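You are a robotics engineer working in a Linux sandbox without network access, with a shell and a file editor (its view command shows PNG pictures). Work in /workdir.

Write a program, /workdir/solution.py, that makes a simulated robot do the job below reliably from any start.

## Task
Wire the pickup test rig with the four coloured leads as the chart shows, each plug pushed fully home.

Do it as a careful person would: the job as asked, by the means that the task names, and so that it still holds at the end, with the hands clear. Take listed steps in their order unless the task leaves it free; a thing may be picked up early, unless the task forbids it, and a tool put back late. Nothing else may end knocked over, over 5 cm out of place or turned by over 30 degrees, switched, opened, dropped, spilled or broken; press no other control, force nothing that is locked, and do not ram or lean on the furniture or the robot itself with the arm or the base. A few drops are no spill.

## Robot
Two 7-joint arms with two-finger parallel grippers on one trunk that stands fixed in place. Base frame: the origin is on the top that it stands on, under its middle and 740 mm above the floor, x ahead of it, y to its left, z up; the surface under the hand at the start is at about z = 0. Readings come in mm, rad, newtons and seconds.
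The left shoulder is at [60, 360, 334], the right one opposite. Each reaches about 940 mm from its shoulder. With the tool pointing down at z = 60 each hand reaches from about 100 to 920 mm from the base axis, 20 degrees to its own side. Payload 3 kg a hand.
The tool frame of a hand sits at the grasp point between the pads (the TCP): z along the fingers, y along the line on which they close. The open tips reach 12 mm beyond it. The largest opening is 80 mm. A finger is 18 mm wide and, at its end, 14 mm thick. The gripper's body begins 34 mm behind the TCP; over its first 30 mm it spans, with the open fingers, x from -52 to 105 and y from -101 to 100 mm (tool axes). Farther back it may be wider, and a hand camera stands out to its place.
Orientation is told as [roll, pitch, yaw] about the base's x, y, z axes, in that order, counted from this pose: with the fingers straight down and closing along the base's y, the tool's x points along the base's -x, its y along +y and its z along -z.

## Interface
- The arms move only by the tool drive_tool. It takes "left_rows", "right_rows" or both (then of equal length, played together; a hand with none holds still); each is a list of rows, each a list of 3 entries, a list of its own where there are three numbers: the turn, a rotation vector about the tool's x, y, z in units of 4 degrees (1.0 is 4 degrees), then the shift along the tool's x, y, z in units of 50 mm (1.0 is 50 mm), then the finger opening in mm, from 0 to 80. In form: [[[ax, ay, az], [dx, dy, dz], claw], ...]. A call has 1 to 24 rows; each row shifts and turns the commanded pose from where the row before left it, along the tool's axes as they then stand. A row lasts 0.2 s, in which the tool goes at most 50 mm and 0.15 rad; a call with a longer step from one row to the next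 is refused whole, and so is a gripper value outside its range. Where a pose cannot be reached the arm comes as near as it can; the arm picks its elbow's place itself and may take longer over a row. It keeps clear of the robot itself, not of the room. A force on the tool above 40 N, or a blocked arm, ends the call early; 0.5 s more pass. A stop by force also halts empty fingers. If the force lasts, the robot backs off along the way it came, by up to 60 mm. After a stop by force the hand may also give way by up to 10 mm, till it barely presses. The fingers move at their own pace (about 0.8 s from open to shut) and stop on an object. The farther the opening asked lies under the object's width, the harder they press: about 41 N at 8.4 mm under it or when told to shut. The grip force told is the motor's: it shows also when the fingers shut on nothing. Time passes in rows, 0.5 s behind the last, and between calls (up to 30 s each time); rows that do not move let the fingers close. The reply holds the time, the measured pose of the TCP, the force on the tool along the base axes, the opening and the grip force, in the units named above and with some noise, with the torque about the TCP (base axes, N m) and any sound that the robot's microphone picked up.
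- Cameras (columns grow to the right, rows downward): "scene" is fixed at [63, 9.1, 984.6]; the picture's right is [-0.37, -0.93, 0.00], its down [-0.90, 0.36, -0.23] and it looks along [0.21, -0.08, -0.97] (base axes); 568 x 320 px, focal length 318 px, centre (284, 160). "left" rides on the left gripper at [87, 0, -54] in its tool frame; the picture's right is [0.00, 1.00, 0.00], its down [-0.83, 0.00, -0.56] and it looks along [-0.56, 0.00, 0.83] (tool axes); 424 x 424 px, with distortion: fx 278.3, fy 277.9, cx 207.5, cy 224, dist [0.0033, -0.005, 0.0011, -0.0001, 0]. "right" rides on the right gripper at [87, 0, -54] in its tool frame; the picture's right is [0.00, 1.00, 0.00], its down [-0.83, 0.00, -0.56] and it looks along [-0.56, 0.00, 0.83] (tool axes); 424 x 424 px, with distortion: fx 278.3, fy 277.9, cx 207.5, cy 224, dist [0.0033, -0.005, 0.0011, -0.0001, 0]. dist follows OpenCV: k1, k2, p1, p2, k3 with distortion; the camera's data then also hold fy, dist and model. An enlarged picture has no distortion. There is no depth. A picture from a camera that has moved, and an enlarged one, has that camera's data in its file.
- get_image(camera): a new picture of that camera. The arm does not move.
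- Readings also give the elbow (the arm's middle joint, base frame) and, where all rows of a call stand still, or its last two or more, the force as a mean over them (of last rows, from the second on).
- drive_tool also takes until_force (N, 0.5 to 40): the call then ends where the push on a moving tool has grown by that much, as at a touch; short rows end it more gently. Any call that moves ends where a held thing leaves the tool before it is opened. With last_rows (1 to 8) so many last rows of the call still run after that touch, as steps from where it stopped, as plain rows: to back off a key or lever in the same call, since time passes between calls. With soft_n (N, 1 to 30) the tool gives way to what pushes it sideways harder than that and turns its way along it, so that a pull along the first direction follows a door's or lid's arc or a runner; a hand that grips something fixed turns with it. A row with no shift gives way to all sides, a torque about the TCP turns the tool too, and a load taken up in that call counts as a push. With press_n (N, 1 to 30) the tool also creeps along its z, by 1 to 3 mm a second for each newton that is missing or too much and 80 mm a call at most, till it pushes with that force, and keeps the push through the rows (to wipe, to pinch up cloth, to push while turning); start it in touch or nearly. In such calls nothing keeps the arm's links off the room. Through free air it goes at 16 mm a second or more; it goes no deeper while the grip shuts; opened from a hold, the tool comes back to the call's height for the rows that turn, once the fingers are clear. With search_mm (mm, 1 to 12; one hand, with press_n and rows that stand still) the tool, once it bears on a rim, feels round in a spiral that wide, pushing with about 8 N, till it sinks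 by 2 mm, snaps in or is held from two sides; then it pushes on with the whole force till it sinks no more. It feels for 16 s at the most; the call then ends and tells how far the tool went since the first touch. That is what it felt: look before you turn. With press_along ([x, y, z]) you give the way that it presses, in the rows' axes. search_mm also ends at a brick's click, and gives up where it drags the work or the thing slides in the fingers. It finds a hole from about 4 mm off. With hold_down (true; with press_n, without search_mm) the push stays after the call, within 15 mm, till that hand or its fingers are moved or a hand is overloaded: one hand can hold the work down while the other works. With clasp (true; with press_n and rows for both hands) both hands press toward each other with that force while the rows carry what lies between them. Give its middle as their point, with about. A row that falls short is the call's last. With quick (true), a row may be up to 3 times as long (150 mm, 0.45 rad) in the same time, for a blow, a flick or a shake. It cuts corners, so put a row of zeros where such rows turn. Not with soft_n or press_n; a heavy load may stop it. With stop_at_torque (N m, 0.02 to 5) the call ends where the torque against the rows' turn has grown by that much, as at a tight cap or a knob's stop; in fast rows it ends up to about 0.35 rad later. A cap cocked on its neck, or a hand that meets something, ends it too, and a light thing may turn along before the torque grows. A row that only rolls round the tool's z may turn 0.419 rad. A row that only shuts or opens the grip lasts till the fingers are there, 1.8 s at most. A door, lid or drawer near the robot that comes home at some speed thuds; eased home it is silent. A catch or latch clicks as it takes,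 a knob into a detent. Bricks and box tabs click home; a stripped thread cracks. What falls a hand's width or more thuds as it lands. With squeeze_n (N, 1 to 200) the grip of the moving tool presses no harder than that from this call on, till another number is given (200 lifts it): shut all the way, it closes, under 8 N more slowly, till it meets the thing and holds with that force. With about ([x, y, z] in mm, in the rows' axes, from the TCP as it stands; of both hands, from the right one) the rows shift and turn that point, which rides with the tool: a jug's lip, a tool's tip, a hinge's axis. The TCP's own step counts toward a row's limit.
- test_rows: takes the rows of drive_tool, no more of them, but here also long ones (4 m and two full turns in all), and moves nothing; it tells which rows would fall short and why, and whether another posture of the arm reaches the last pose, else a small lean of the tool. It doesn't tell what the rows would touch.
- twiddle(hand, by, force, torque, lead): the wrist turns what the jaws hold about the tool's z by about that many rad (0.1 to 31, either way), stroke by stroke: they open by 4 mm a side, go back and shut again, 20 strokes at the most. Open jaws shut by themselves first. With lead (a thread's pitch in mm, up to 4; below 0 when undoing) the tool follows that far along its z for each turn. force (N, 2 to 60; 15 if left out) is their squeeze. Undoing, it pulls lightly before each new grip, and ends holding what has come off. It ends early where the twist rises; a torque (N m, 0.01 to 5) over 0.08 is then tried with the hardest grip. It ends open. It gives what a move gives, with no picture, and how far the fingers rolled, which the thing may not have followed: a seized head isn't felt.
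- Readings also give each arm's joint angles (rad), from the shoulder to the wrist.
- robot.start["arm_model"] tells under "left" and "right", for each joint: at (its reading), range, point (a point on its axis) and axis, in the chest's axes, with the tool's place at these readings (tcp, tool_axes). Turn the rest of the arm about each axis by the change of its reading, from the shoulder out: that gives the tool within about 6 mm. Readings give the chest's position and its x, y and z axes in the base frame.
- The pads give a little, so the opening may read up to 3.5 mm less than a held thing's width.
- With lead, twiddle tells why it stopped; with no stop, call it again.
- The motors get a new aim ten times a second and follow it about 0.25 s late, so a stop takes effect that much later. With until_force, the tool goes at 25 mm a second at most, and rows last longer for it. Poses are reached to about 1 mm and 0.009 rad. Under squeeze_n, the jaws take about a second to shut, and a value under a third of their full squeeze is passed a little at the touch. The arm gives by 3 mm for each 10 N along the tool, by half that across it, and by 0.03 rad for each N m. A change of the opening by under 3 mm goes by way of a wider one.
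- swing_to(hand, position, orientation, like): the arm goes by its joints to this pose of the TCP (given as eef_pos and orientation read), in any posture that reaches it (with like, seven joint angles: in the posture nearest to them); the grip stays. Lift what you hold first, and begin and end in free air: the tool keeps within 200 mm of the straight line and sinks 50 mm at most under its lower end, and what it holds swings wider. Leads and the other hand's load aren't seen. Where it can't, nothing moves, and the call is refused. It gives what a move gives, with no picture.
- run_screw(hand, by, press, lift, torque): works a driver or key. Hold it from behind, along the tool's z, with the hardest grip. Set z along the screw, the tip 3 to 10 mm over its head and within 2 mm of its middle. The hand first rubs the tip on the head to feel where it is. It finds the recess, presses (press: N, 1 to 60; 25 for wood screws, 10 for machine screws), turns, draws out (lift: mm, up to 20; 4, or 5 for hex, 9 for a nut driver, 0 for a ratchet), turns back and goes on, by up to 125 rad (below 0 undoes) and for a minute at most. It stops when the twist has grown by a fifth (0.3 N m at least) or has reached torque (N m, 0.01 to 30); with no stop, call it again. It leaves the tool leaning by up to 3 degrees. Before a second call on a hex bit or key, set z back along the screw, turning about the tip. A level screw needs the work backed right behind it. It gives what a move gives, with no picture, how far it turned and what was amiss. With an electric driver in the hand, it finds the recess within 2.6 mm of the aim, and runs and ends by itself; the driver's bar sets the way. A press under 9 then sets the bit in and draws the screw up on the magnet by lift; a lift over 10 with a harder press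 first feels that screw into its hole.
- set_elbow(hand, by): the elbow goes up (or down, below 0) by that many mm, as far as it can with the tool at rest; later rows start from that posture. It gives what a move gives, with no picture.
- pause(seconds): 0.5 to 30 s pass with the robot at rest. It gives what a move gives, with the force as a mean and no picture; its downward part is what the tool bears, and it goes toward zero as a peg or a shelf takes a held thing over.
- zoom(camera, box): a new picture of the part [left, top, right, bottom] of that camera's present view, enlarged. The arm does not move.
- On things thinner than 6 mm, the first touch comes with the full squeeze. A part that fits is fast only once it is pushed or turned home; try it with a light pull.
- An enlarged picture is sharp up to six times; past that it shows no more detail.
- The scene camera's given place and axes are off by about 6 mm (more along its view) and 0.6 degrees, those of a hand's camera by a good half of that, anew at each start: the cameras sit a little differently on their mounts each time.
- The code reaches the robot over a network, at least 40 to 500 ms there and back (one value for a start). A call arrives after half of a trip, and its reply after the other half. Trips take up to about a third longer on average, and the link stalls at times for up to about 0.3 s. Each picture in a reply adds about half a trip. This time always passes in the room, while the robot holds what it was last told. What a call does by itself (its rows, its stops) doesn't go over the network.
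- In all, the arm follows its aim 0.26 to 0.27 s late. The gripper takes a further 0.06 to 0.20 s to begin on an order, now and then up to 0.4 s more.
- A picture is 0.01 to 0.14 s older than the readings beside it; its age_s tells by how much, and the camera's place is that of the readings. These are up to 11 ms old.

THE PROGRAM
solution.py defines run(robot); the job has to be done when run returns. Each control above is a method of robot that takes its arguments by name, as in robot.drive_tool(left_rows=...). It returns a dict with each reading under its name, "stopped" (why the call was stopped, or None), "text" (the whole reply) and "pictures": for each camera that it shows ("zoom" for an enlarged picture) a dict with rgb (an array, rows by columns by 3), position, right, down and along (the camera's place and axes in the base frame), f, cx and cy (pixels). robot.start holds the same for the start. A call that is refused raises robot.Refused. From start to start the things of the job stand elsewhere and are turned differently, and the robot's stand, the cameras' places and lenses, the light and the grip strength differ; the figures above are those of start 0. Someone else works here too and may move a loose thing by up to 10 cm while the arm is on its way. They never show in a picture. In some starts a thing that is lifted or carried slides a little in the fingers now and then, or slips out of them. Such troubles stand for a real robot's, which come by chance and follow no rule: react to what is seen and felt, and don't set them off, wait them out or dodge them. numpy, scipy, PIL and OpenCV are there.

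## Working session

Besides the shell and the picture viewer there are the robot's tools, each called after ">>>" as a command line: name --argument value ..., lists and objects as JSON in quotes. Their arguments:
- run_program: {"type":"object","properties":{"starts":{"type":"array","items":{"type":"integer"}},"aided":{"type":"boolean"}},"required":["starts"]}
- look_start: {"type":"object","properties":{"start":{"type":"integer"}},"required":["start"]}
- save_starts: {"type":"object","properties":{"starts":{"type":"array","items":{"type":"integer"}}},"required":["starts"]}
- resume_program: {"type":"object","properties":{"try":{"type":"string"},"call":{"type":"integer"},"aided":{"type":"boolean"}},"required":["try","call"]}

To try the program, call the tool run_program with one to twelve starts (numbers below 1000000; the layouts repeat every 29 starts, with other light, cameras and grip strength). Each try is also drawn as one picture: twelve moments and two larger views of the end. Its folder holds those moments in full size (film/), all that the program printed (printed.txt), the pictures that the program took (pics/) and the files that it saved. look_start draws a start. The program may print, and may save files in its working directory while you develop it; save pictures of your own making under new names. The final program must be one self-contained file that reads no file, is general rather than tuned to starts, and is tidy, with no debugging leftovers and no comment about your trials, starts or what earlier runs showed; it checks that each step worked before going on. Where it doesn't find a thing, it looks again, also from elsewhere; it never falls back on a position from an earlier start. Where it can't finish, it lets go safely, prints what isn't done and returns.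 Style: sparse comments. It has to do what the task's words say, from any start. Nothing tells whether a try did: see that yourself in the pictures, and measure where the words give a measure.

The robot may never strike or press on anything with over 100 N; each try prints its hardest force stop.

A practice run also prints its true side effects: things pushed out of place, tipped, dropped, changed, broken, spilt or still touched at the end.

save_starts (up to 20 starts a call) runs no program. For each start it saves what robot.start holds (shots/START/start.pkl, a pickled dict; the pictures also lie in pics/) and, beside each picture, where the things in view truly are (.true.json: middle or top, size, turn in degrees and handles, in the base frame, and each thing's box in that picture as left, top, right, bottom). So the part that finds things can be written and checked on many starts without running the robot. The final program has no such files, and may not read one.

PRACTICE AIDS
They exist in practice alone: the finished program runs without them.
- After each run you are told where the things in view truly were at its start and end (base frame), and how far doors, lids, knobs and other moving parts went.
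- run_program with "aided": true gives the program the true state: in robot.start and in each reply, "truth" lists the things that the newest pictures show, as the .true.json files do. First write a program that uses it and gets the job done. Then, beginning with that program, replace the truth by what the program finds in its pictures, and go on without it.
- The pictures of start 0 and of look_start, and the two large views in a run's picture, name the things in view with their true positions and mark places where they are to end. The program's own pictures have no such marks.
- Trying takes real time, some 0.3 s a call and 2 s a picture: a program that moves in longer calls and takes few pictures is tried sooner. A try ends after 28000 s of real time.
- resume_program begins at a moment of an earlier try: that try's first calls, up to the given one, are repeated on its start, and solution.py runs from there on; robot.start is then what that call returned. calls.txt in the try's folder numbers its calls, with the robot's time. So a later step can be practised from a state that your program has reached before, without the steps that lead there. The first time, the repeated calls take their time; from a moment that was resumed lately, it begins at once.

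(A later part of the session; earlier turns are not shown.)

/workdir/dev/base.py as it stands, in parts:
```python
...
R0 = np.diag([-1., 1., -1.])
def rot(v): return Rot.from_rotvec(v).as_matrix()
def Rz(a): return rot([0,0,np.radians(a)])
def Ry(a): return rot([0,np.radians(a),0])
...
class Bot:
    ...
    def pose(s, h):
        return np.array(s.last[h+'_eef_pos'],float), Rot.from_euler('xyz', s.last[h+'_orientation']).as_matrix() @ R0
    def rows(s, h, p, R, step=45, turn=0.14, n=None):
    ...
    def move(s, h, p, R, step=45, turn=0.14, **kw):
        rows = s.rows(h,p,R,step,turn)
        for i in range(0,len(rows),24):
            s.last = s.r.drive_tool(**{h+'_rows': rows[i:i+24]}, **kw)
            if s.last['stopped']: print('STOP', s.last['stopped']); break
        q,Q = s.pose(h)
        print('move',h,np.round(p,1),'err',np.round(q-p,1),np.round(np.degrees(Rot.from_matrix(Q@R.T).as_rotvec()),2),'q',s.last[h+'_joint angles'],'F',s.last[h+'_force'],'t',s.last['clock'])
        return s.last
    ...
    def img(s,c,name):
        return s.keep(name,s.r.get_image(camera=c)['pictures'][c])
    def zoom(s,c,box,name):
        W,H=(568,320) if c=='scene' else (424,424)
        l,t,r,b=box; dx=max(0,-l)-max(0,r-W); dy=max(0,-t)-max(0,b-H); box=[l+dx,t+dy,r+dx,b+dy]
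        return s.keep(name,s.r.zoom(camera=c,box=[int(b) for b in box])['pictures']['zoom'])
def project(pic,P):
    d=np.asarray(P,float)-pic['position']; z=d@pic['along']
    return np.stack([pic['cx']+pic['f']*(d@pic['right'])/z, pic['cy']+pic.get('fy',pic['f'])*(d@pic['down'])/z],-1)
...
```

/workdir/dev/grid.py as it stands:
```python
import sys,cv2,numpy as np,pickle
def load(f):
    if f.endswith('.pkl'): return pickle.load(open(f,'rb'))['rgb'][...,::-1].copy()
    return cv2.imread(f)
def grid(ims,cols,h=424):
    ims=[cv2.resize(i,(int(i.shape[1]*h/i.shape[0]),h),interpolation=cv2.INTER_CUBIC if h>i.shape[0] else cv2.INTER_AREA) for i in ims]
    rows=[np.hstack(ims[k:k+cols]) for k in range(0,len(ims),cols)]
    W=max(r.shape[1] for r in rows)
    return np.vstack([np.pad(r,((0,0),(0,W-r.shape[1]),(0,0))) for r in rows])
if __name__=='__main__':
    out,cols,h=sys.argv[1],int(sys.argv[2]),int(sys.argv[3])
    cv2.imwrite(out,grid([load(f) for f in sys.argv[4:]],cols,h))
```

View /workdir/v/re1.png

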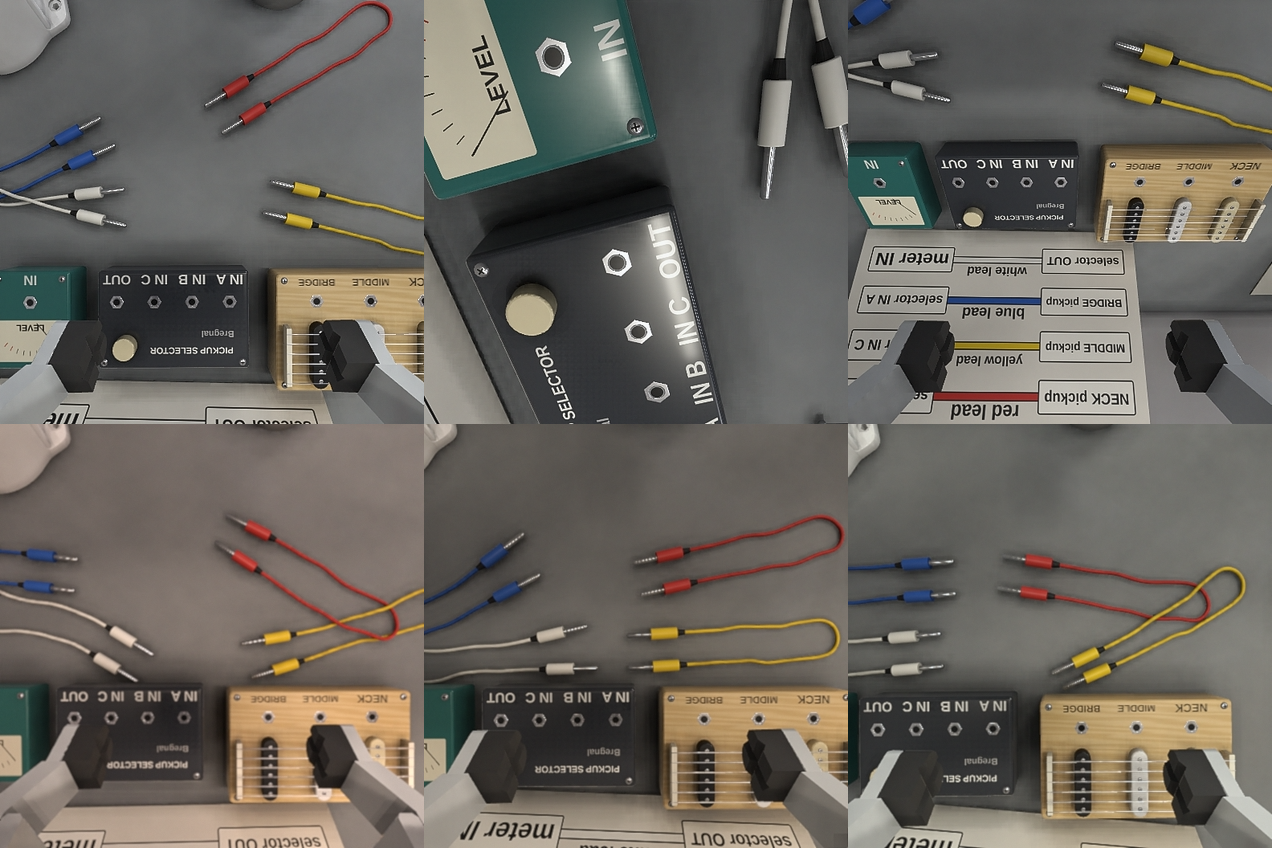

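View /workdir/v/re2.png

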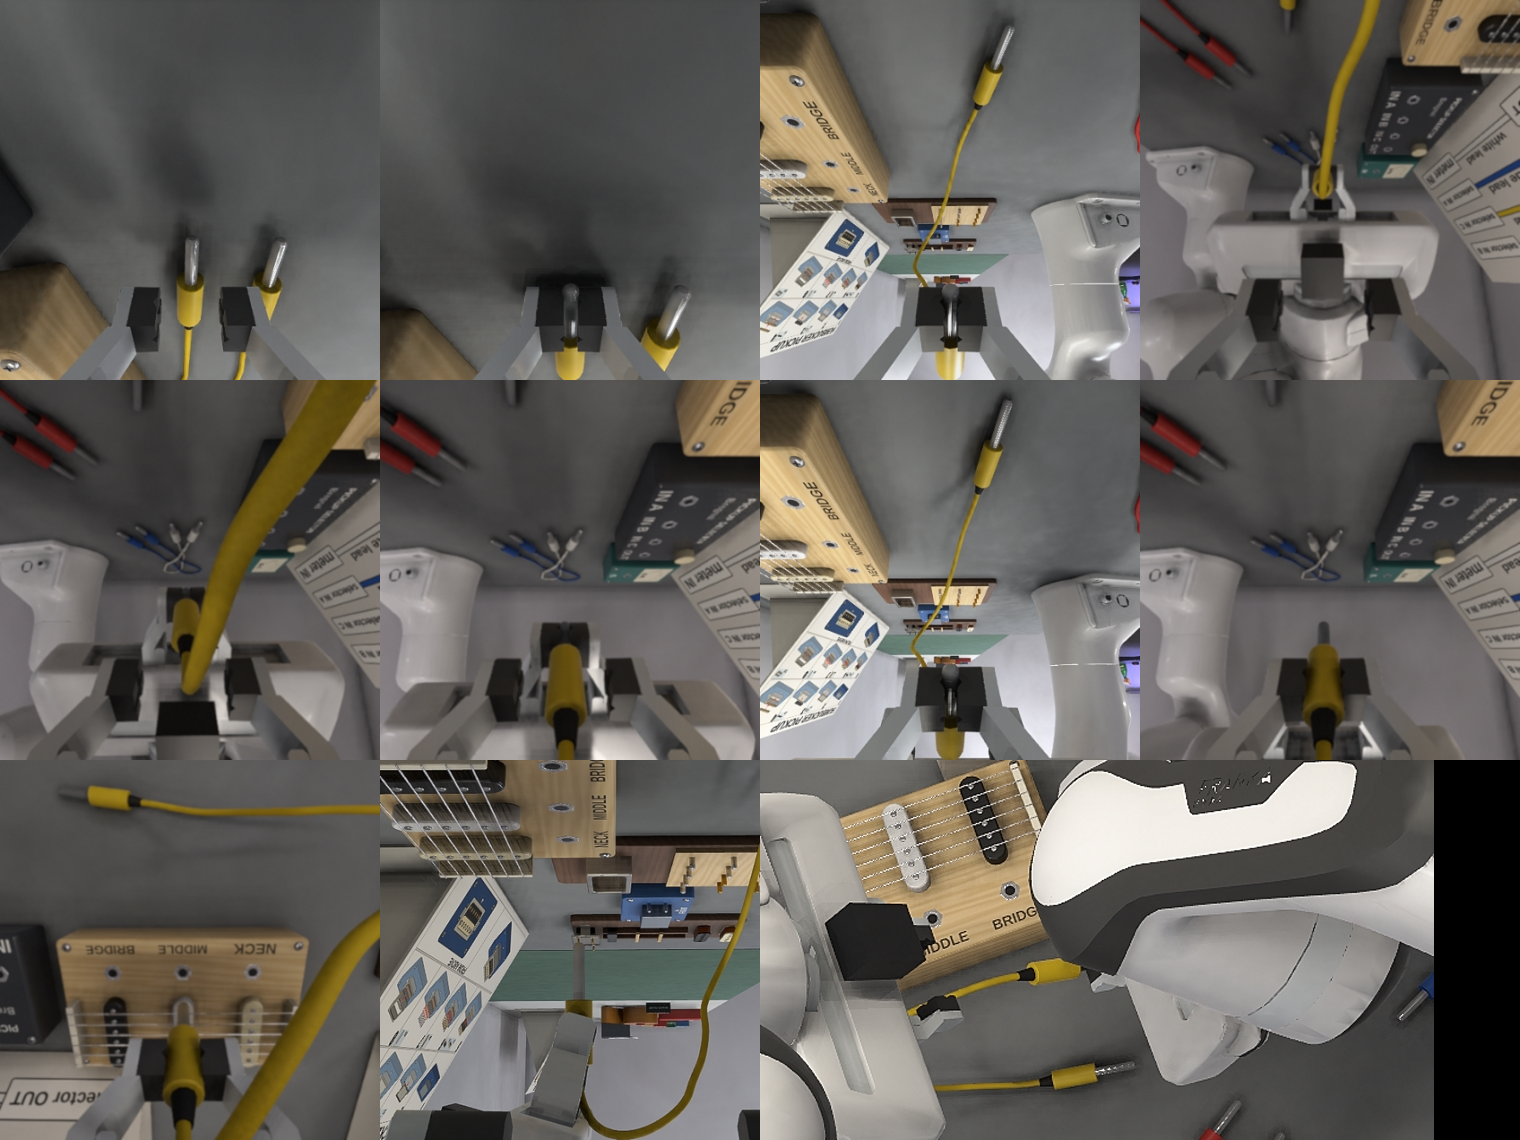

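```bash
cd /workdir; cat > dev/t1.py <<'EOF'
import sys,pickle,numpy as np
sys.path.insert(0,'dev')
from base import *
np.set_printoptions(precision=2,suppress=True,linewidth=170)
C=np.array([[0,1,0],[-.83,0,-.56],[-.56,0,.83]])
for s in (0,5,7):
  for h in ('left','right'):
    for n in ('1','2','3','4'):
        p=pickle.load(open(f'runs/010_start{s}/{h}{n}.pkl','rb'))
        R=p['R']; d=np.array(p['position'])-p['tcp']
        M=R.T@np.column_stack([p['right'],p['down'],p['along']])
        print(s,h,n,R.T@d,d-R@[87,0,-54],np.degrees(Rot.from_matrix(M).as_euler('xyz')),round(p['f'],1),round(p['cx'],1),round(p['cy'],1),p.get('fy'))
print({k:v for k,v in p.items() if k!='rgb'})
st=pickle.load(open('shots/5/start.pkl','rb')); print(st.keys()); print({k:v for k,v in st['pictures']['left'].items() if k!='rgb'}); print(st['text'][:1500])
EOF
python3 dev/t1.py
```

```text
0 left 1 [ 85.14  -0.18 -53.85] [ 1.46 -0.17 -1.16] [-34.2   -0.02  89.95] 276.8 207.2 224.8 None
0 left 2 [ 85.84   1.34 -53.2 ] [ 1.54 -0.64 -1.  ] [-34.2    0.05  90.04] 452.8 207.8 267.7 None
0 left 3 [ 85.57  -1.28 -53.21] [ 1.8   0.15 -1.02] [-34.16  -0.05  89.99] 452.8 207.8 267.7 None
0 left 4 [ 85.15  -0.4  -53.58] [ 1.57 -0.56 -0.99] [-34.27  -0.04  90.01] 392.3 208.3 260.4 None
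0 right 1 [ 87.66  -0.88 -53.71] [-0.71 -0.88  0.13] [-34.22   0.02  90.  ] 276.8 207.2 224.8 None
0 right 2 [ 87.74   0.71 -54.15] [-0.86 -0.5   0.28] [-34.24  -0.04  90.09] 452.8 207.8 267.7 None
0 right 3 [ 86.35  -1.13 -54.45] [-0.41 -1.27  0.34] [-34.2    0.04  90.04] 452.8 207.8 267.7 None
0 right 4 [ 87.56  -0.51 -53.93] [-0.34 -0.67  0.12] [-34.23  -0.02  90.06] 392.3 208.3 260.4 None
5 left 1 [ 86.85   0.9  -53.39] [-0.22  0.9  -0.58] [-34.13  -0.01  89.95] 276.8 207.2 224.8 None
5 left 2 [ 87.44  -0.06 -53.34] [-0.2   0.51 -0.57] [-34.18   0.03  90.02] 452.8 207.8 267.7 None
5 left 3 [ 86.17   1.06 -53.31] [-0.37  1.22 -0.82] [-34.23   0.01  89.97] 452.8 207.8 267.7 None
5 left 4 [ 86.86   0.67 -52.96] [-0.12  0.7  -1.02] [-34.16   0.03  89.95] 392.3 208.3 260.4 None
5 right 1 [ 86.23  -0.52 -54.45] [ 0.89 -0.51 -0.07] [-34.24  -0.06  89.95] 276.8 207.2 224.8 None
5 right 2 [ 86.85  -0.82 -54.28] [ 0.84 -0.02  0.25] [-34.25   0.01  90.  ] 452.8 207.8 267.7 None
5 right 3 [ 86.05   0.21 -54.37] [ 0.8  -0.64  0.2 ] [-34.17  -0.02  90.  ] 452.8 207.8 267.7 None
5 right 4 [ 86.08  -0.33 -54.47] [1.08 0.03 0.13] [-34.13   0.07  89.98] 392.3 208.3 260.4 None
7 left 1 [ 85.28  -0.67 -54.12] [ 1.49 -0.67 -0.87] [-34.16  -0.01  89.94] 276.8 207.2 224.8 None
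7 left 2 [ 85.38   1.27 -53.42] [ 1.62 -1.12 -0.85] [-34.18  -0.04  90.01] 452.8 207.8 267.7 None
7 left 3 [ 86.38  -1.42 -53.3 ] [ 1.4  -0.54 -0.8 ] [-34.21   0.05  90.  ] 452.8 207.8 267.7 None
7 left 4 [ 85.03  -0.58 -53.56] [ 1.65 -0.77 -1.05] [-34.16   0.01  89.98] 392.3 208.3 260.4 None
7 right 1 [ 86.73  -0.97 -52.17] [-0.81 -0.97 -1.67] [-34.19   0.13  90.08] 276.8 207.2 224.8 None
7 right 2 [ 86.76   0.79 -52.6 ] [-0.76  0.2  -1.42] [-34.27   0.03  90.02] 452.8 207.8 267.7 None
7 right 3 [ 85.74  -1.18 -52.57] [-0.27 -1.52 -1.62] [-34.23   0.    90.04] 452.8 207.8 267.7 None
7 right 4 [ 86.99  -0.22 -52.43] [-0.42 -0.38 -1.48] [-34.21   0.02  90.06] 392.3 208.3 260.4 None
{'position': array([320.9,  58.1, 258. ]), 'right': array([-0.34,  0.94,  0.  ]), 'down': array([0.91, 0.32, 0.25]), 'along': array([ 0.24,  0.08, -0.97]), 'f': 392.3, 'cx': 208.3, 'cy': 260.4, 'age_s': 0.035, 'tcp': array([381.3,  79.9, 179.3]), 'R': array([[-0.89, -0.34, -0.32],
       [-0.32,  0.94, -0.11],
       [ 0.34,  0.  , -0.94]]), 'hand': 'right', 'keys': ['stopped', 'text', '1.41 times; it has an f, cx and cy of its own', 'truth', 'pictures']}
dict_keys(['stopped', 'text', 'clock', 'left_eef_pos', 'left_orientation', 'left_force', 'left_ft_torque', 'left_finger_gap', 'left_grip_force', 'left_joint angles', 'left_elbow', 'right_eef_pos', 'right_orientation', 'right_force', 'right_ft_torque', 'right_finger_gap', 'right_grip_force', 'right_joint angles', 'right_elbow', 'chest position', 'chest axes', 'pictures', 'arm_model'])
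{'position': array([486.8,  27.6, 369.6]), 'right': array([-0.,  1.,  0.]), 'down': array([ 0.83, -0.  ,  0.56]), 'along': array([ 0.56,  0.  , -0.83]), 'f': 278.3, 'cx': 207.5, 'cy': 224.0, 'fy': 277.9, 'dist': array([ 0.  , -0.01,  0.  , -0.  ,  0.  ]), 'model': 'radial', 'age_s': 0.052}
clock: 0.0
left_eef_pos: [573.4, 26.5, 316.3]
left_orientation: [0.002, -0.002, 0.0]
left_force: [0.0, -0.4, 0.6]
left_ft_torque: [0.03, -0.02, 0.03]
left_finger_gap: 80.1
left_grip_force: 0.1
left_joint angles: [0.485, 0.206, 0.098, 1.843, -0.024, 1.093, 0.592]
left_elbow: [183.8, 285.0, 625.3]
right_eef_pos: [475.1, -364.3, 349.9]
right_orientation: [-0.002, 0.002, 0.0]
right_force: [-0.3, 0.2, 0.4]
right_ft_torque: [0.0, 0.02, -0.03]
right_finger_gap: 79.8
right_grip_force: 0.0
right_joint angles: [-0.019, -0.417, 0.009, 2.456, 0.002, 1.105, -0.012]
right_elbow: [7.0, -356.8, 656.0]
chest position: [0.2, -0.1, 333.9]
chest axes: [[1.0, 0.0, 0.0], [0.0, 1.0, 0.0], [0.0, 0.0, 1.0]]
```

```bash
cd /workdir; cat > dev/t2.py <<'EOF'
import sys,pickle,numpy as np,cv2
sys.path.insert(0,'dev')
from base import *
from grid import grid
def topview(pic,x0,x1,y0,y1,z,res):
    # picture rows run along -x, columns along -y
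    xs=np.arange(x1,x0,-res); ys=np.arange(y1,y0,-res)
    X,Y=np.meshgrid(xs,ys,indexing='ij')
    uv=project(pic,np.stack([X,Y,np.full_like(X,z)],-1)).astype(np.float32)
    return cv2.remap(pic['rgb'],uv[...,0],uv[...,1],cv2.INTER_CUBIC),xs,ys
def holes(im,res):
    g=np.log(cv2.GaussianBlur(im.astype(np.float32).mean(-1),(0,0),0.4/res)+8)
    n=int(9/res); yy,xx=np.mgrid[-n:n+1,-n:n+1]*res; r=np.hypot(xx,yy); a=np.arctan2(yy,xx)
    S=[]
    for k in range(8):
        sec=np.cos(a-k*np.pi/4)>0.9
        o=(sec&(r>4.3)&(r<5.9)).astype(np.float32); i=((sec&(r<3.0))|(r<1.2)).astype(np.float32)
        S.append(cv2.filter2D(g,-1,o/o.sum()-i/i.sum()))
    S=np.sort(S,0)
    return S[:3].mean(0)
if __name__=='__main__':
    ims=[]
    for s in (0,5,7,8,13,16,17,21,25,26):
        for n in ('left1','right1'):
            p=pickle.load(open(f'runs/010_start{s}/{n}.pkl','rb'))
            im,xs,ys=topview(p,330,470,-380,230,45,0.5)
            S=holes(im,0.5)
            mx=(S==cv2.dilate(S,np.ones((21,21))))&(S>0.08)
            im=im[...,::-1].copy()
            for i,j in zip(*np.nonzero(mx)):
                cv2.circle(im,(j,i),14,(0,0,255),1); cv2.putText(im,'%.2f'%S[i,j],(j-16,i-16),0,0.5,(0,255,255),1)
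            ims.append(im)
    cv2.imwrite('v/h1.png',grid(ims,2,170))
EOF
python3 dev/t2.py
```

```text
(no output)
```

View /workdir/v/h1.png

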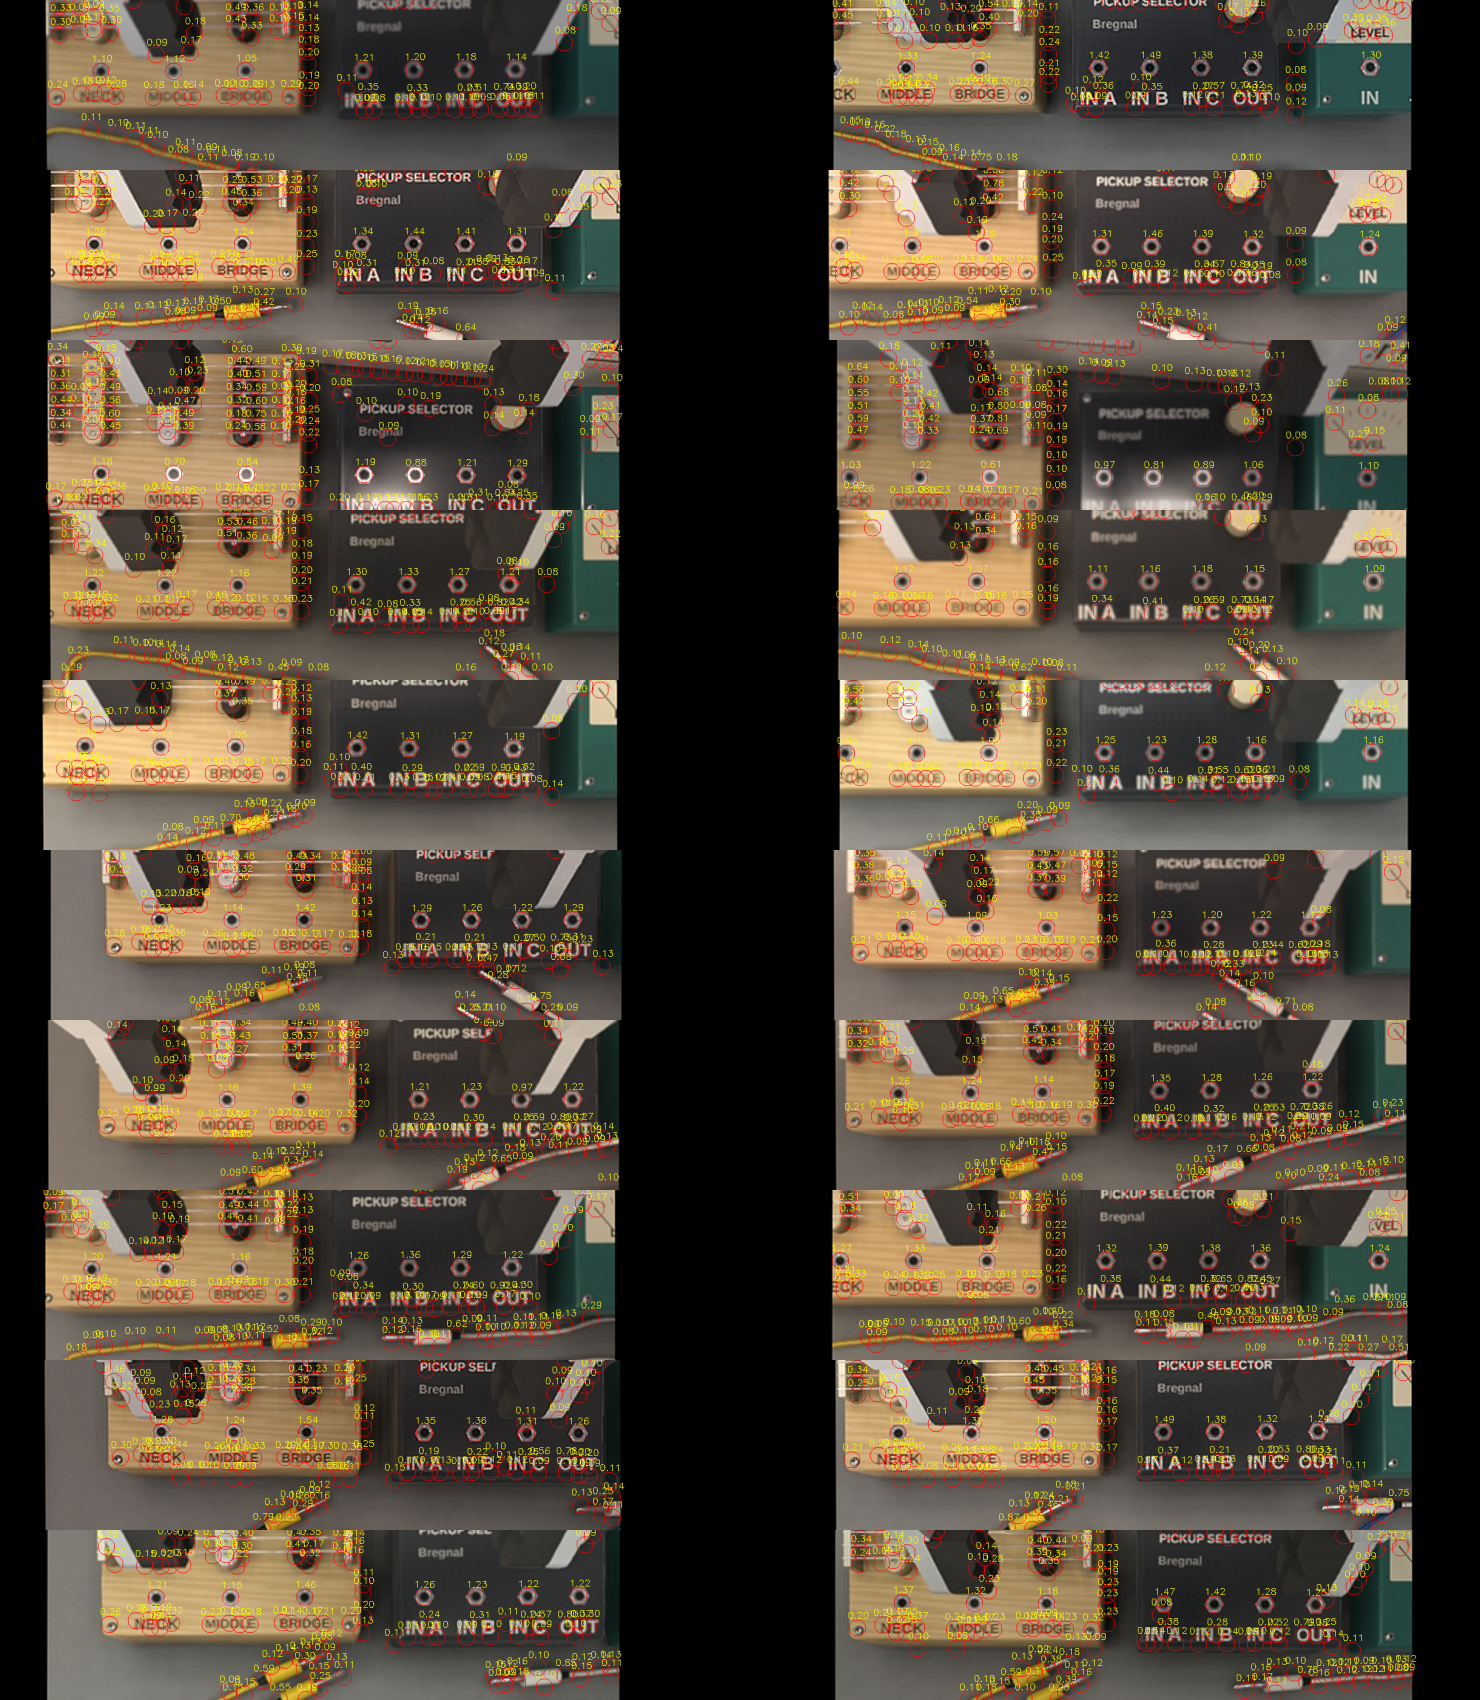

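```bash
cd /workdir; cat > dev/t3.py <<'EOF'
import sys,pickle,numpy as np,cv2
sys.path.insert(0,'dev')
from base import *
from t2 import topview,holes
from scipy.optimize import least_squares
np.set_printoptions(precision=2,suppress=True,linewidth=170)
ROW=np.array([220,160,100,3,-39,-81,-123,-220.])
def peak(pic,P,half=9):
    uv=project(pic,P)
    if min(uv)<12 or max(uv)>412: return None
    im,xs,ys=topview(pic,P[0]-half-10,P[0]+half+10,P[1]-half-10,P[1]+half+10,45,0.25)
    S=holes(im,0.25)[40:-40,40:-40]; i,j=np.unravel_index(S.argmax(),S.shape)
    if S[i,j]<0.45: return None
    w=np.clip(S-0.8*S[i,j],0,None); I,J=np.indices(S.shape); w*=np.hypot(I-i,J-j)<10
    return project(pic,[xs[40]-0.25*(w*I).sum()/w.sum(),ys[40]-0.25*(w*J).sum()/w.sum(),45])
def rough(p):
    im,xs,ys=topview(p,300,500,-420,280,45,1.0); S=cv2.dilate(holes(im,1.0),np.ones((3,3))); b=(0,)
    for a in np.radians(np.arange(-8,8.1,0.25)):
        T=np.zeros_like(S)
        for r in ROW: T+=cv2.warpAffine(S,np.array([[1,0,-r*np.cos(a)],[0,1,r*np.sin(a)]]),S.shape[::-1],flags=cv2.WARP_INVERSE_MAP|1)
        i,j=np.unravel_index(T.argmax(),T.shape)
        if T[i,j]>b[0]: b=(T[i,j],xs[i],ys[j],a)
    _,x,y,a=b
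    return np.array([[x-r*np.sin(a),y+r*np.cos(a),45] for r in ROW])
MR=Rot.from_euler('xyz',[-34.2,0,90],degrees=True).as_matrix(); MP=np.array([87,0,-54.])
def tool(p,src):
    if src=='read': return p['tcp'],p['R']
    R=np.column_stack([p['right'],p['down'],p['along']])@MR.T
    return p['position']-R@MP,R
def ba(obs,S0,src,usef):
    def res(x):
        S=np.c_[x[8:].reshape(-1,2),np.full(8,45.)]; out=[]
        for p,k,uv in obs:
            t,R=tool(p,src); C=R@MR@rot(x[3:6]); c=t+R@(MP+x[:3]); d=C.T@(S[k]-c)
            out+=list((np.array([p['cx'],p['cy']])+p['f']*(1+x[6])*d[:2]/d[2]-uv)*d[2]/p['f']/0.2)
        return np.r_[out,x[:3]/3,x[3:6]/0.006,x[6]/(0.01 if usef else 1e-6),x[7],(x[8:]-S0[:,:2].ravel())/50]
    r=least_squares(res,np.r_[np.zeros(8),S0[:,:2].ravel()],loss='soft_l1',x_scale=np.r_[1,1,1,.003,.003,.003,.003,1,np.ones(16)])
    e=res(r.x)[:2*len(obs)]*0.2; cov=np.linalg.inv(r.jac.T@r.jac)
    return r.x,np.sqrt((e**2).mean()),np.abs(e).max(),np.sqrt(np.diag(cov))
if __name__=='__main__':
  for s in (0,5,7,8,13,16,17,21):
    out={}
    for h in ('left','right'):
        ps=[pickle.load(open(f'runs/010_start{s}/{h}{n}.pkl','rb')) for n in ('1','1a','1b','2','3','4')]
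        S0=rough(ps[0])
        obs=[(p,k,peak(p,S0[k],12)) for p in ps for k in range(8)]; obs=[o for o in obs if o[2] is not None]
        for src,uf in(('read',0),('cam',0),('cam',1)):
            x,rms,mx,sd=ba(obs,S0,src,uf); out[h,src,uf]=x[8:].reshape(-1,2)
            print(s,h,src,len(obs),'rms %.2f max %.2f'%(rms,mx),x[:3],np.degrees(x[3:6]),'f %.3f'%x[6],-np.diff(x[9::2]))
    for k in(('read',0),('cam',0)): d=out[('left',)+k]-out[('right',)+k]; print('   L-R',k,d[1:7].mean(0),d[1:7].std(0))
  print(sd[:7])
EOF
python3 dev/t3.py
```

```text
0 left read 26 rms 0.10 max 0.25 [0.86 0.57 0.66] [0.1  0.34 0.17] f 0.000 [60.02 60.02 96.88 42.01 41.95 41.95 96.89]
0 left cam 26 rms 0.10 max 0.23 [ 1.65  1.01 -0.94] [0.12 0.21 0.2 ] f -0.000 [60.09 60.08 97.04 42.14 42.03 42.11 97.55]
0 left cam 26 rms 0.10 max 0.24 [ 1.04  1.02 -0.31] [0.16 0.21 0.21] f -0.004 [60.1  60.09 97.08 42.14 42.07 42.13 97.44]
0 right read 27 rms 0.09 max 0.24 [ 2.28 -1.1   3.36] [ 0.16 -0.19  0.13] f -0.000 [60.24 60.06 97.   42.08 42.04 41.96 97.05]
0 right cam 27 rms 0.09 max 0.28 [ 3.46 -0.9   4.83] [-0.14 -0.23  0.12] f 0.000 [60.07 60.01 97.01 42.05 42.07 41.99 97.02]
0 right cam 27 rms 0.09 max 0.27 [ 4.1  -0.86  4.08] [-0.17 -0.23  0.12] f 0.004 [60.17 60.02 96.96 42.05 42.07 41.99 97.05]
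   L-R ('read', 0) [-0.19  0.19] [0.1  0.13]
   L-R ('cam', 0) [2.31 0.52] [0.04 0.09]
5 left read 27 rms 0.10 max 0.23 [-2.8   2.58  4.76] [-0.25 -0.09  0.12] f 0.000 [60.04 60.   96.95 41.96 41.97 41.96 97.04]
5 left cam 27 rms 0.10 max 0.24 [-1.95  2.13  4.03] [-0.29 -0.03  0.21] f 0.000 [60.19 60.14 97.1  41.99 42.02 41.96 96.83]
5 left cam 27 rms 0.10 max 0.23 [-1.4   2.13  3.46] [-0.33 -0.03  0.2 ] f 0.003 [60.18 60.13 97.07 41.99 41.98 41.95 96.93]
5 right read 26 rms 0.13 max 0.36 [ 2.43  0.76 -0.46] [-0.86 -0.22 -0.1 ] f 0.000 [59.94 59.84 96.91 41.96 42.02 41.95 96.88]
5 right cam 26 rms 0.11 max 0.33 [ 2.53  0.53 -1.09] [-0.68 -0.11 -0.13] f -0.000 [60.11 59.97 97.09 41.99 42.06 41.98 96.95]
5 right cam 26 rms 0.11 max 0.33 [ 2.28  0.51 -0.8 ] [-0.67 -0.11 -0.13] f -0.001 [60.07 59.97 97.11 41.99 42.06 41.98 96.94]
   L-R ('read', 0) [-0.31  0.25] [0.06 0.07]
   L-R ('cam', 0) [-1.39  1.09] [0.29 0.06]
7 left read 22 rms 0.10 max 0.25 [-2.38  1.33 -0.04] [ 0.04  0.17 -0.37] f -0.000 [59.96 59.97 96.86 42.03 41.93 41.92 99.25]
7 left cam 22 rms 0.10 max 0.26 [-1.87  1.28 -1.07] [ 0.09  0.15 -0.32] f -0.000 [60.03 60.01 96.93 42.07 41.95 41.94 98.48]
7 left cam 22 rms 0.09 max 0.27 [-2.06  1.27 -0.78] [ 0.09  0.15 -0.32] f -0.001 [60.06 60.   96.95 42.07 41.95 41.94 98.46]
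7 right read 26 rms 0.10 max 0.27 [ 4.02 -1.54 -5.97] [-0.16  0.5  -0.04] f -0.000 [59.96 59.9  97.14 41.76 42.02 41.84 96.84]
7 right cam 26 rms 0.10 max 0.25 [ 6.1  -1.18 -6.54] [-0.36  0.41 -0.23] f -0.000 [59.9  59.88 97.15 41.73 42.04 41.88 96.93]
7 right cam 26 rms 0.10 max 0.25 [ 5.8  -1.15 -6.04] [-0.36  0.4  -0.23] f -0.002 [59.85 59.87 97.19 41.72 42.04 41.88 96.98]
   L-R ('read', 0) [0.18 0.03] [0.08 0.1 ]
   L-R ('cam', 0) [2.51 0.13] [0.18 0.12]
8 left read 27 rms 0.10 max 0.29 [-0.72 -5.22  1.3 ] [-0.07  0.28  0.3 ] f 0.000 [60.23 60.16 97.13 42.   42.04 41.97 96.88]
8 left cam 27 rms 0.08 max 0.26 [-0.36 -4.78  0.31] [-0.02  0.15  0.13] f 0.000 [60.12 60.05 97.01 42.02 42.02 42.02 97.21]
8 left cam 27 rms 0.08 max 0.26 [-0.19 -4.79  0.12] [-0.03  0.15  0.13] f 0.001 [60.12 60.05 97.   42.02 42.01 42.02 97.24]
8 right read 27 rms 0.11 max 0.30 [-3.23 -1.72  5.9 ] [-0.16  0.04 -0.02] f -0.000 [60.03 60.03 96.98 42.04 42.   41.97 96.98]
8 right cam 27 rms 0.10 max 0.27 [-2.12 -1.74  7.46] [-0.5   0.04 -0.05] f 0.000 [59.87 59.96 96.92 41.98 41.98 41.96 96.83]
8 right cam 27 rms 0.09 max 0.27 [-1.09 -1.71  6.29] [-0.55  0.03 -0.04] f 0.006 [60.03 59.96 96.83 41.97 41.98 41.97 96.87]
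   L-R ('read', 0) [-0.35 -0.03] [0.22 0.1 ]
   L-R ('cam', 0) [-1.11 -1.  ] [0.07 0.11]
13 left read 25 rms 0.09 max 0.25 [-5.17 -1.97  7.73] [ 0.21 -0.22 -0.26] f 0.000 [60.12 59.99 96.85 41.95 41.97 41.95 96.91]
13 left cam 25 rms 0.08 max 0.24 [-4.42 -2.09  6.88] [ 0.15 -0.27 -0.31] f 0.000 [60.15 60.04 96.93 42.03 42.04 42.05 97.19]
13 left cam 25 rms 0.09 max 0.24 [-4.18 -2.08  6.62] [ 0.14 -0.27 -0.31] f 0.001 [60.11 60.04 96.92 42.03 42.03 42.04 97.23]
13 right read 26 rms 0.12 max 0.30 [ 3.45  1.19 -2.9 ] [0.17 0.24 0.06] f -0.000 [60.13 60.09 96.87 42.01 42.07 41.91 96.97]
13 right cam 26 rms 0.12 max 0.32 [ 5.02  1.63 -1.02] [-0.27  0.13  0.01] f 0.000 [60.   60.04 96.87 41.95 42.11 41.96 96.96]
13 right cam 26 rms 0.11 max 0.32 [ 5.22  1.64 -1.25] [-0.28  0.13  0.01] f 0.001 [60.03 60.04 96.85 41.94 42.11 41.97 96.98]
   L-R ('read', 0) [-0.08  0.3 ] [0.07 0.09]
   L-R ('cam', 0) [1.63 1.22] [0.06 0.07]
16 left read 25 rms 0.08 max 0.19 [ 2.75  1.65 -0.15] [ 0.11 -0.05  0.  ] f -0.000 [60.08 60.02 96.89 42.02 42.04 42.02 97.1 ]
16 left cam 25 rms 0.08 max 0.21 [ 3.05  2.47 -1.17] [ 0.22 -0.18  0.04] f -0.000 [60.01 59.98 96.95 42.04 42.11 42.11 97.96]
16 left cam 25 rms 0.08 max 0.20 [ 2.74  2.44 -0.85] [ 0.24 -0.18  0.05] f -0.002 [60.01 59.98 96.96 42.06 42.11 42.11 97.95]
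16 right read 26 rms 0.09 max 0.19 [ 4.74 -0.53 -6.48] [-0.35  0.06  0.05] f -0.000 [60.11 60.   97.16 42.07 42.07 42.02 96.02]
16 right cam 26 rms 0.13 max 0.34 [ 6.59 -0.8  -4.48] [-0.85  0.08 -0.11] f 0.000 [60.07 60.03 96.85 42.06 42.06 41.99 95.31]
16 right cam 26 rms 0.12 max 0.24 [ 7.58 -0.83 -5.52] [-0.9   0.08 -0.09] f 0.005 [60.04 59.96 96.82 42.05 42.05 41.98 95.35]
   L-R ('read', 0) [ 0.22 -0.06] [0.17 0.15]
   L-R ('cam', 0) [-0.09  1.8 ] [0.22 0.08]
17 left read 25 rms 0.13 max 0.36 [-3.5  -0.52  1.46] [-0.54 -0.24  0.17] f 0.000 [60.19 60.16 96.98 42.11 42.09 42.02 93.96]
17 left cam 25 rms 0.12 max 0.38 [-3.75 -1.09  0.88] [-0.45 -0.12  0.16] f 0.000 [60.07 60.05 96.79 42.04 41.99 41.93 94.72]
17 left cam 25 rms 0.12 max 0.37 [-3.26 -1.05  0.39] [-0.48 -0.12  0.16] f 0.003 [60.07 60.04 96.78 42.01 41.99 41.92 94.75]
17 right read 26 rms 0.09 max 0.19 [ 3.15 -1.72 -0.61] [-0.24  0.2   0.56] f -0.000 [60.17 60.07 97.03 42.06 42.1  42.02 95.95]
17 right cam 26 rms 0.12 max 0.37 [ 3.89 -2.    1.06] [-0.48  0.24  0.44] f 0.000 [59.99 59.95 96.87 42.03 42.09 42.03 95.97]
17 right cam 26 rms 0.12 max 0.34 [ 4.56 -2.04  0.4 ] [-0.53  0.25  0.44] f 0.004 [59.98 59.91 96.85 42.03 42.08 41.99 96.05]
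   L-R ('read', 0) [-0.08  0.02] [0.18 0.04]
   L-R ('cam', 0) [-2.01  0.57] [0.34 0.09]
21 left read 27 rms 0.11 max 0.31 [-3.1   0.2   2.64] [-0.36 -0.23  0.37] f 0.000 [59.98 60.06 97.01 42.1  41.98 42.11 97.29]
21 left cam 27 rms 0.09 max 0.23 [-2.37 -0.27  2.54] [-0.53 -0.09  0.34] f 0.000 [59.99 60.07 96.95 41.99 41.94 41.98 96.97]
21 left cam 27 rms 0.09 max 0.22 [-1.87 -0.27  2.03] [-0.57 -0.09  0.33] f 0.003 [59.98 60.06 96.92 42.   41.91 41.97 97.05]
21 right read 26 rms 0.10 max 0.29 [-1.56  4.86  1.77] [0.22 0.06 0.13] f 0.000 [59.95 59.93 96.88 42.01 42.04 41.89 96.95]
21 right cam 26 rms 0.11 max 0.25 [-0.09  5.16  3.68] [-0.2   0.03 -0.03] f 0.000 [59.82 59.9  96.98 41.92 42.07 41.92 96.93]
21 right cam 26 rms 0.10 max 0.25 [0.78 5.21 2.63] [-0.24  0.02 -0.01] f 0.005 [59.97 59.91 96.91 41.91 42.07 41.93 96.98]
   L-R ('read', 0) [-0.12  0.23] [0.15 0.16]
   L-R ('cam', 0) [-1.94  0.26] [0.18 0.07]
[0.69 0.24 0.91 0.   0.   0.   0.  ]
```

```bash
cd /workdir
ls runs/010_start7/film; python3 dev/grid.py v/re3.png 2 520 runs/010_start7/film/$(ls runs/010_start7/film | sed -n 4p) runs/010_start7/film/$(ls runs/010_start7/film | tail -1) runs/010_start16/film/$(ls runs/010_start16/film | sed -n 9p) runs/010_start16/film/$(ls runs/010_start16/film | tail -1)
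```

```text
00_0s.png
01_5s.png
02_13s.png
03_13s.png
04_18s.png
05_23s.png
06_31s.png
07_36s.png
08_41s.png
09_41s.png
10_50s.png
11_50s.png
```

View /workdir/v/re3.png

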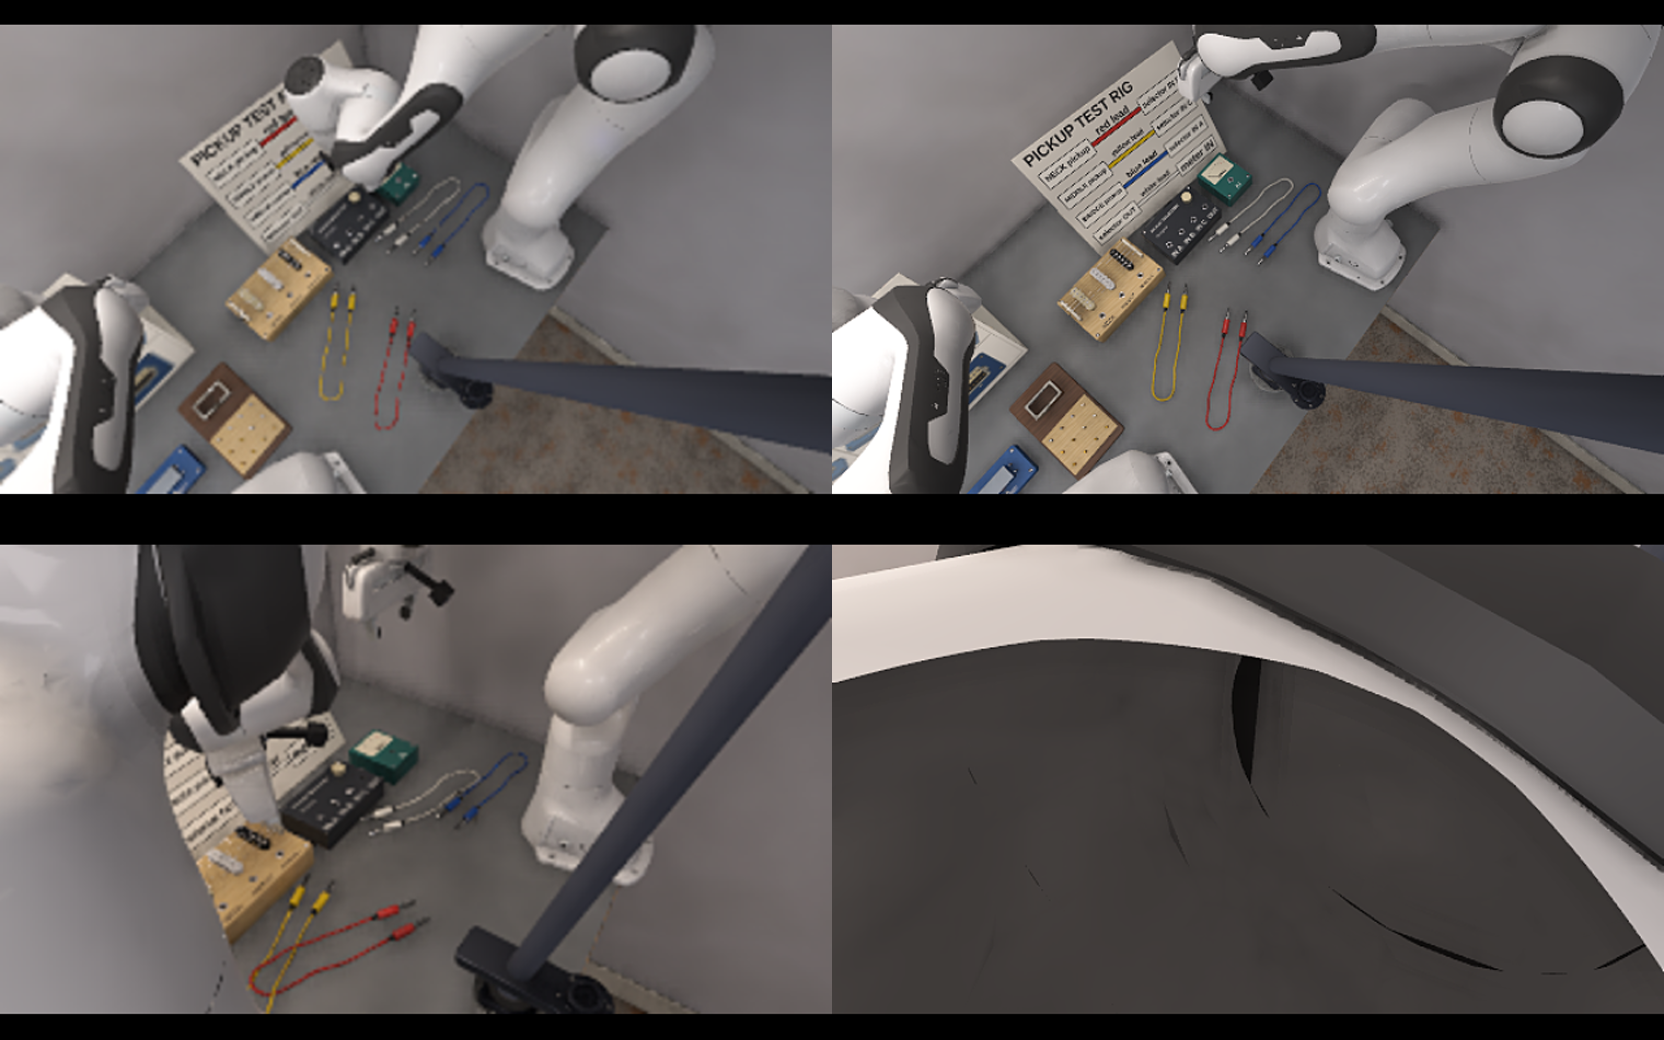

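```bash
cd /workdir; cat > dev/e7.py <<'EOF'
def frame(z,x):
    z=np.array(z,float); z/=np.linalg.norm(z); x=np.array(x,float); x=x-z*(x@z); x/=np.linalg.norm(x)
    return np.column_stack([x,np.cross(z,x),z])
def snap(b,h,name,box=(0,0,424,424)):
    b.last=b.r.pause(seconds=0.5)
    r=b.r.zoom(camera=h,box=list(box)); pic=r['pictures']['zoom']
    p,R=b.pose(h); pic['tcp']=p; pic['R']=R; pic['hand']=h
    pickle.dump(pic,open(name+'.pkl','wb'))
def run(robot):
    import sys; so=sys.stdout; sys.stdout=open('log.txt','w')
    b=Bot(robot)
    for h,s in (('left',1),('right',-1)):
        p,R=b.pose(h); b.move(h,[p[0]-30,p[1],max(p[2],380)],R0); b.move(h,[400,s*370,420],R0)
    def test(h,p,R):
        r=robot.test_rows(**{h+'_rows':b.rows(h,p,R,n=3)}); print('TEST',h,p,{k:v for k,v in r.items() if k not in('pictures','truth')})
    test('right',[300,-100,60],R0); test('right',[180,-260,15],Rz(-130)@R0); test('left',[150,-260,15],Rz(-90)@R0); test('left',[400,-350,400],R0); test('left',[30,0,200],R0)
    b.move('right',[260,-60,150],Ry(60)@R0); snap(b,'right','p1')
    b.move('right',[220,-200,150],Rz(-55)@Ry(60)@R0); snap(b,'right','p2')
    b.move('right',[200,-60,200],Ry(40)@R0); snap(b,'right','p3')
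    for y in (60,90,120,150):
        b.move('right',[206,-256,100],Rz(-y)@R0)
    b.move('right',[400,-370,420],R0)
    b.move('left',[330,0,250],Rz(-90)@R0)
    b.move('left',[260,-250,100],Rz(-90)@R0); b.move('left',[206,-256,70],Rz(-90)@R0); b.img('scene','s1')
    print(b.last['left_elbow'])
    b.move('left',[330,0,250],Rz(-90)@R0)
    for A,B,sg,H,a in (('left','right',1,[280,-150,170],55),('left','right',1,[240,-60,170],45),('right','left',-1,[280,20,170],42),('right','left',-1,[240,-40,170],35)):
        H=np.array(H,float); a=np.radians(a); u=np.array([0,sg*np.cos(a),-np.sin(a)]); zA=np.array([0,-sg*np.sin(a),-np.cos(a)])
        e=a+np.radians(23); zB=np.array([0,sg*np.cos(e),-np.sin(e)]); RB=frame(zB,[0,-sg,0]); RA=frame(zA,u)
        G=H+5.5*zA-45*u; b.grip={A:5,B:34}
        print('HAND',A,H)
        b.move(B,[330,-sg*330,330],frame([0,0,-1],[0,-sg,0])) if 0 else None
        b.move(B,[340,-sg*300,350],Rz(sg*60)@R0)
        b.move(A,H,RA); b.move(B,G-70*zB,RB); b.move(B,G,RB,step=15); print(b.last['left_elbow'],b.last['right_elbow']); b.img('scene','s2')
        b.move(A,H-60*zA+20*u,RA); b.move(A,[340,sg*300,350],Rz(-sg*60)@R0)
    sys.stdout.close(); sys.stdout=so
EOF
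cat dev/base.py dev/e7.py > solution.py
```

```text
(no output)
```

>>> run_program --starts '[0]' --aided true

```text
start 0: the program ran to its end; ended at 77 s after 56 calls; force stops 0; side effects: none; picture: runs/011_start0/film.png
truly, at the start (base frame, mm): red patch lead middle [102.0, 62.0, 3.0]; red jack plug middle [156.0, -63.0, 7.0], turned -141.0 degrees; red jack plug middle [190.0, -42.0, 7.0], turned 9.0 degrees; yellow patch lead middle [330.0, 149.0, 3.0]; yellow jack plug middle [279.0, 22.0, 7.0], turned 173.0 degrees; yellow jack plug middle [318.0, 12.0, 7.0], turned 179.0 degrees; blue patch lead middle [281.0, -370.0, 5.0]; blue jack plug middle [206.0, -256.0, 7.0], turned 28.0 degrees; blue jack plug middle [238.0, -239.0, 7.0], turned 24.0 degrees; white patch lead middle [283.0, -360.0, 6.0]; white jack plug middle [283.0, -230.0, 8.0], turned 172.0 degrees; white jack plug middle [316.0, -227.0, 7.0], turned 161.0 degrees; wiring chart middle [612.0, -164.0, 133.0], turned -91.0 degrees
truly, at the end (base frame, mm): red patch lead middle [102.0, 62.0, 3.0]; red jack plug middle [156.0, -63.0, 7.0], turned -141.0 degrees; red jack plug middle [190.0, -42.0, 7.0], turned 9.0 degrees; yellow patch lead middle [330.0, 149.0, 3.0]; yellow jack plug middle [279.0, 22.0, 7.0], turned 173.0 degrees; yellow jack plug middle [318.0, 12.0, 7.0], turned 179.0 degrees; blue jack plug middle [206.0, -256.0, 7.0], turned 28.0 degrees; blue jack plug middle [238.0, -239.0, 7.0], turned 24.0 degrees; white patch lead middle [283.0, -360.0, 6.0]; white jack plug middle [283.0, -230.0, 8.0], turned 172.0 degrees; white jack plug middle [316.0, -227.0, 7.0], turned 161.0 degrees; wiring chart middle [612.0, -164.0, 133.0],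 turned -91.0 degrees; pole piece board middle [325.0, 355.0, 7.0], turned -90.0 degrees; pickup cover middle [385.0, 355.0, 17.0], turned -90.0 degrees
```

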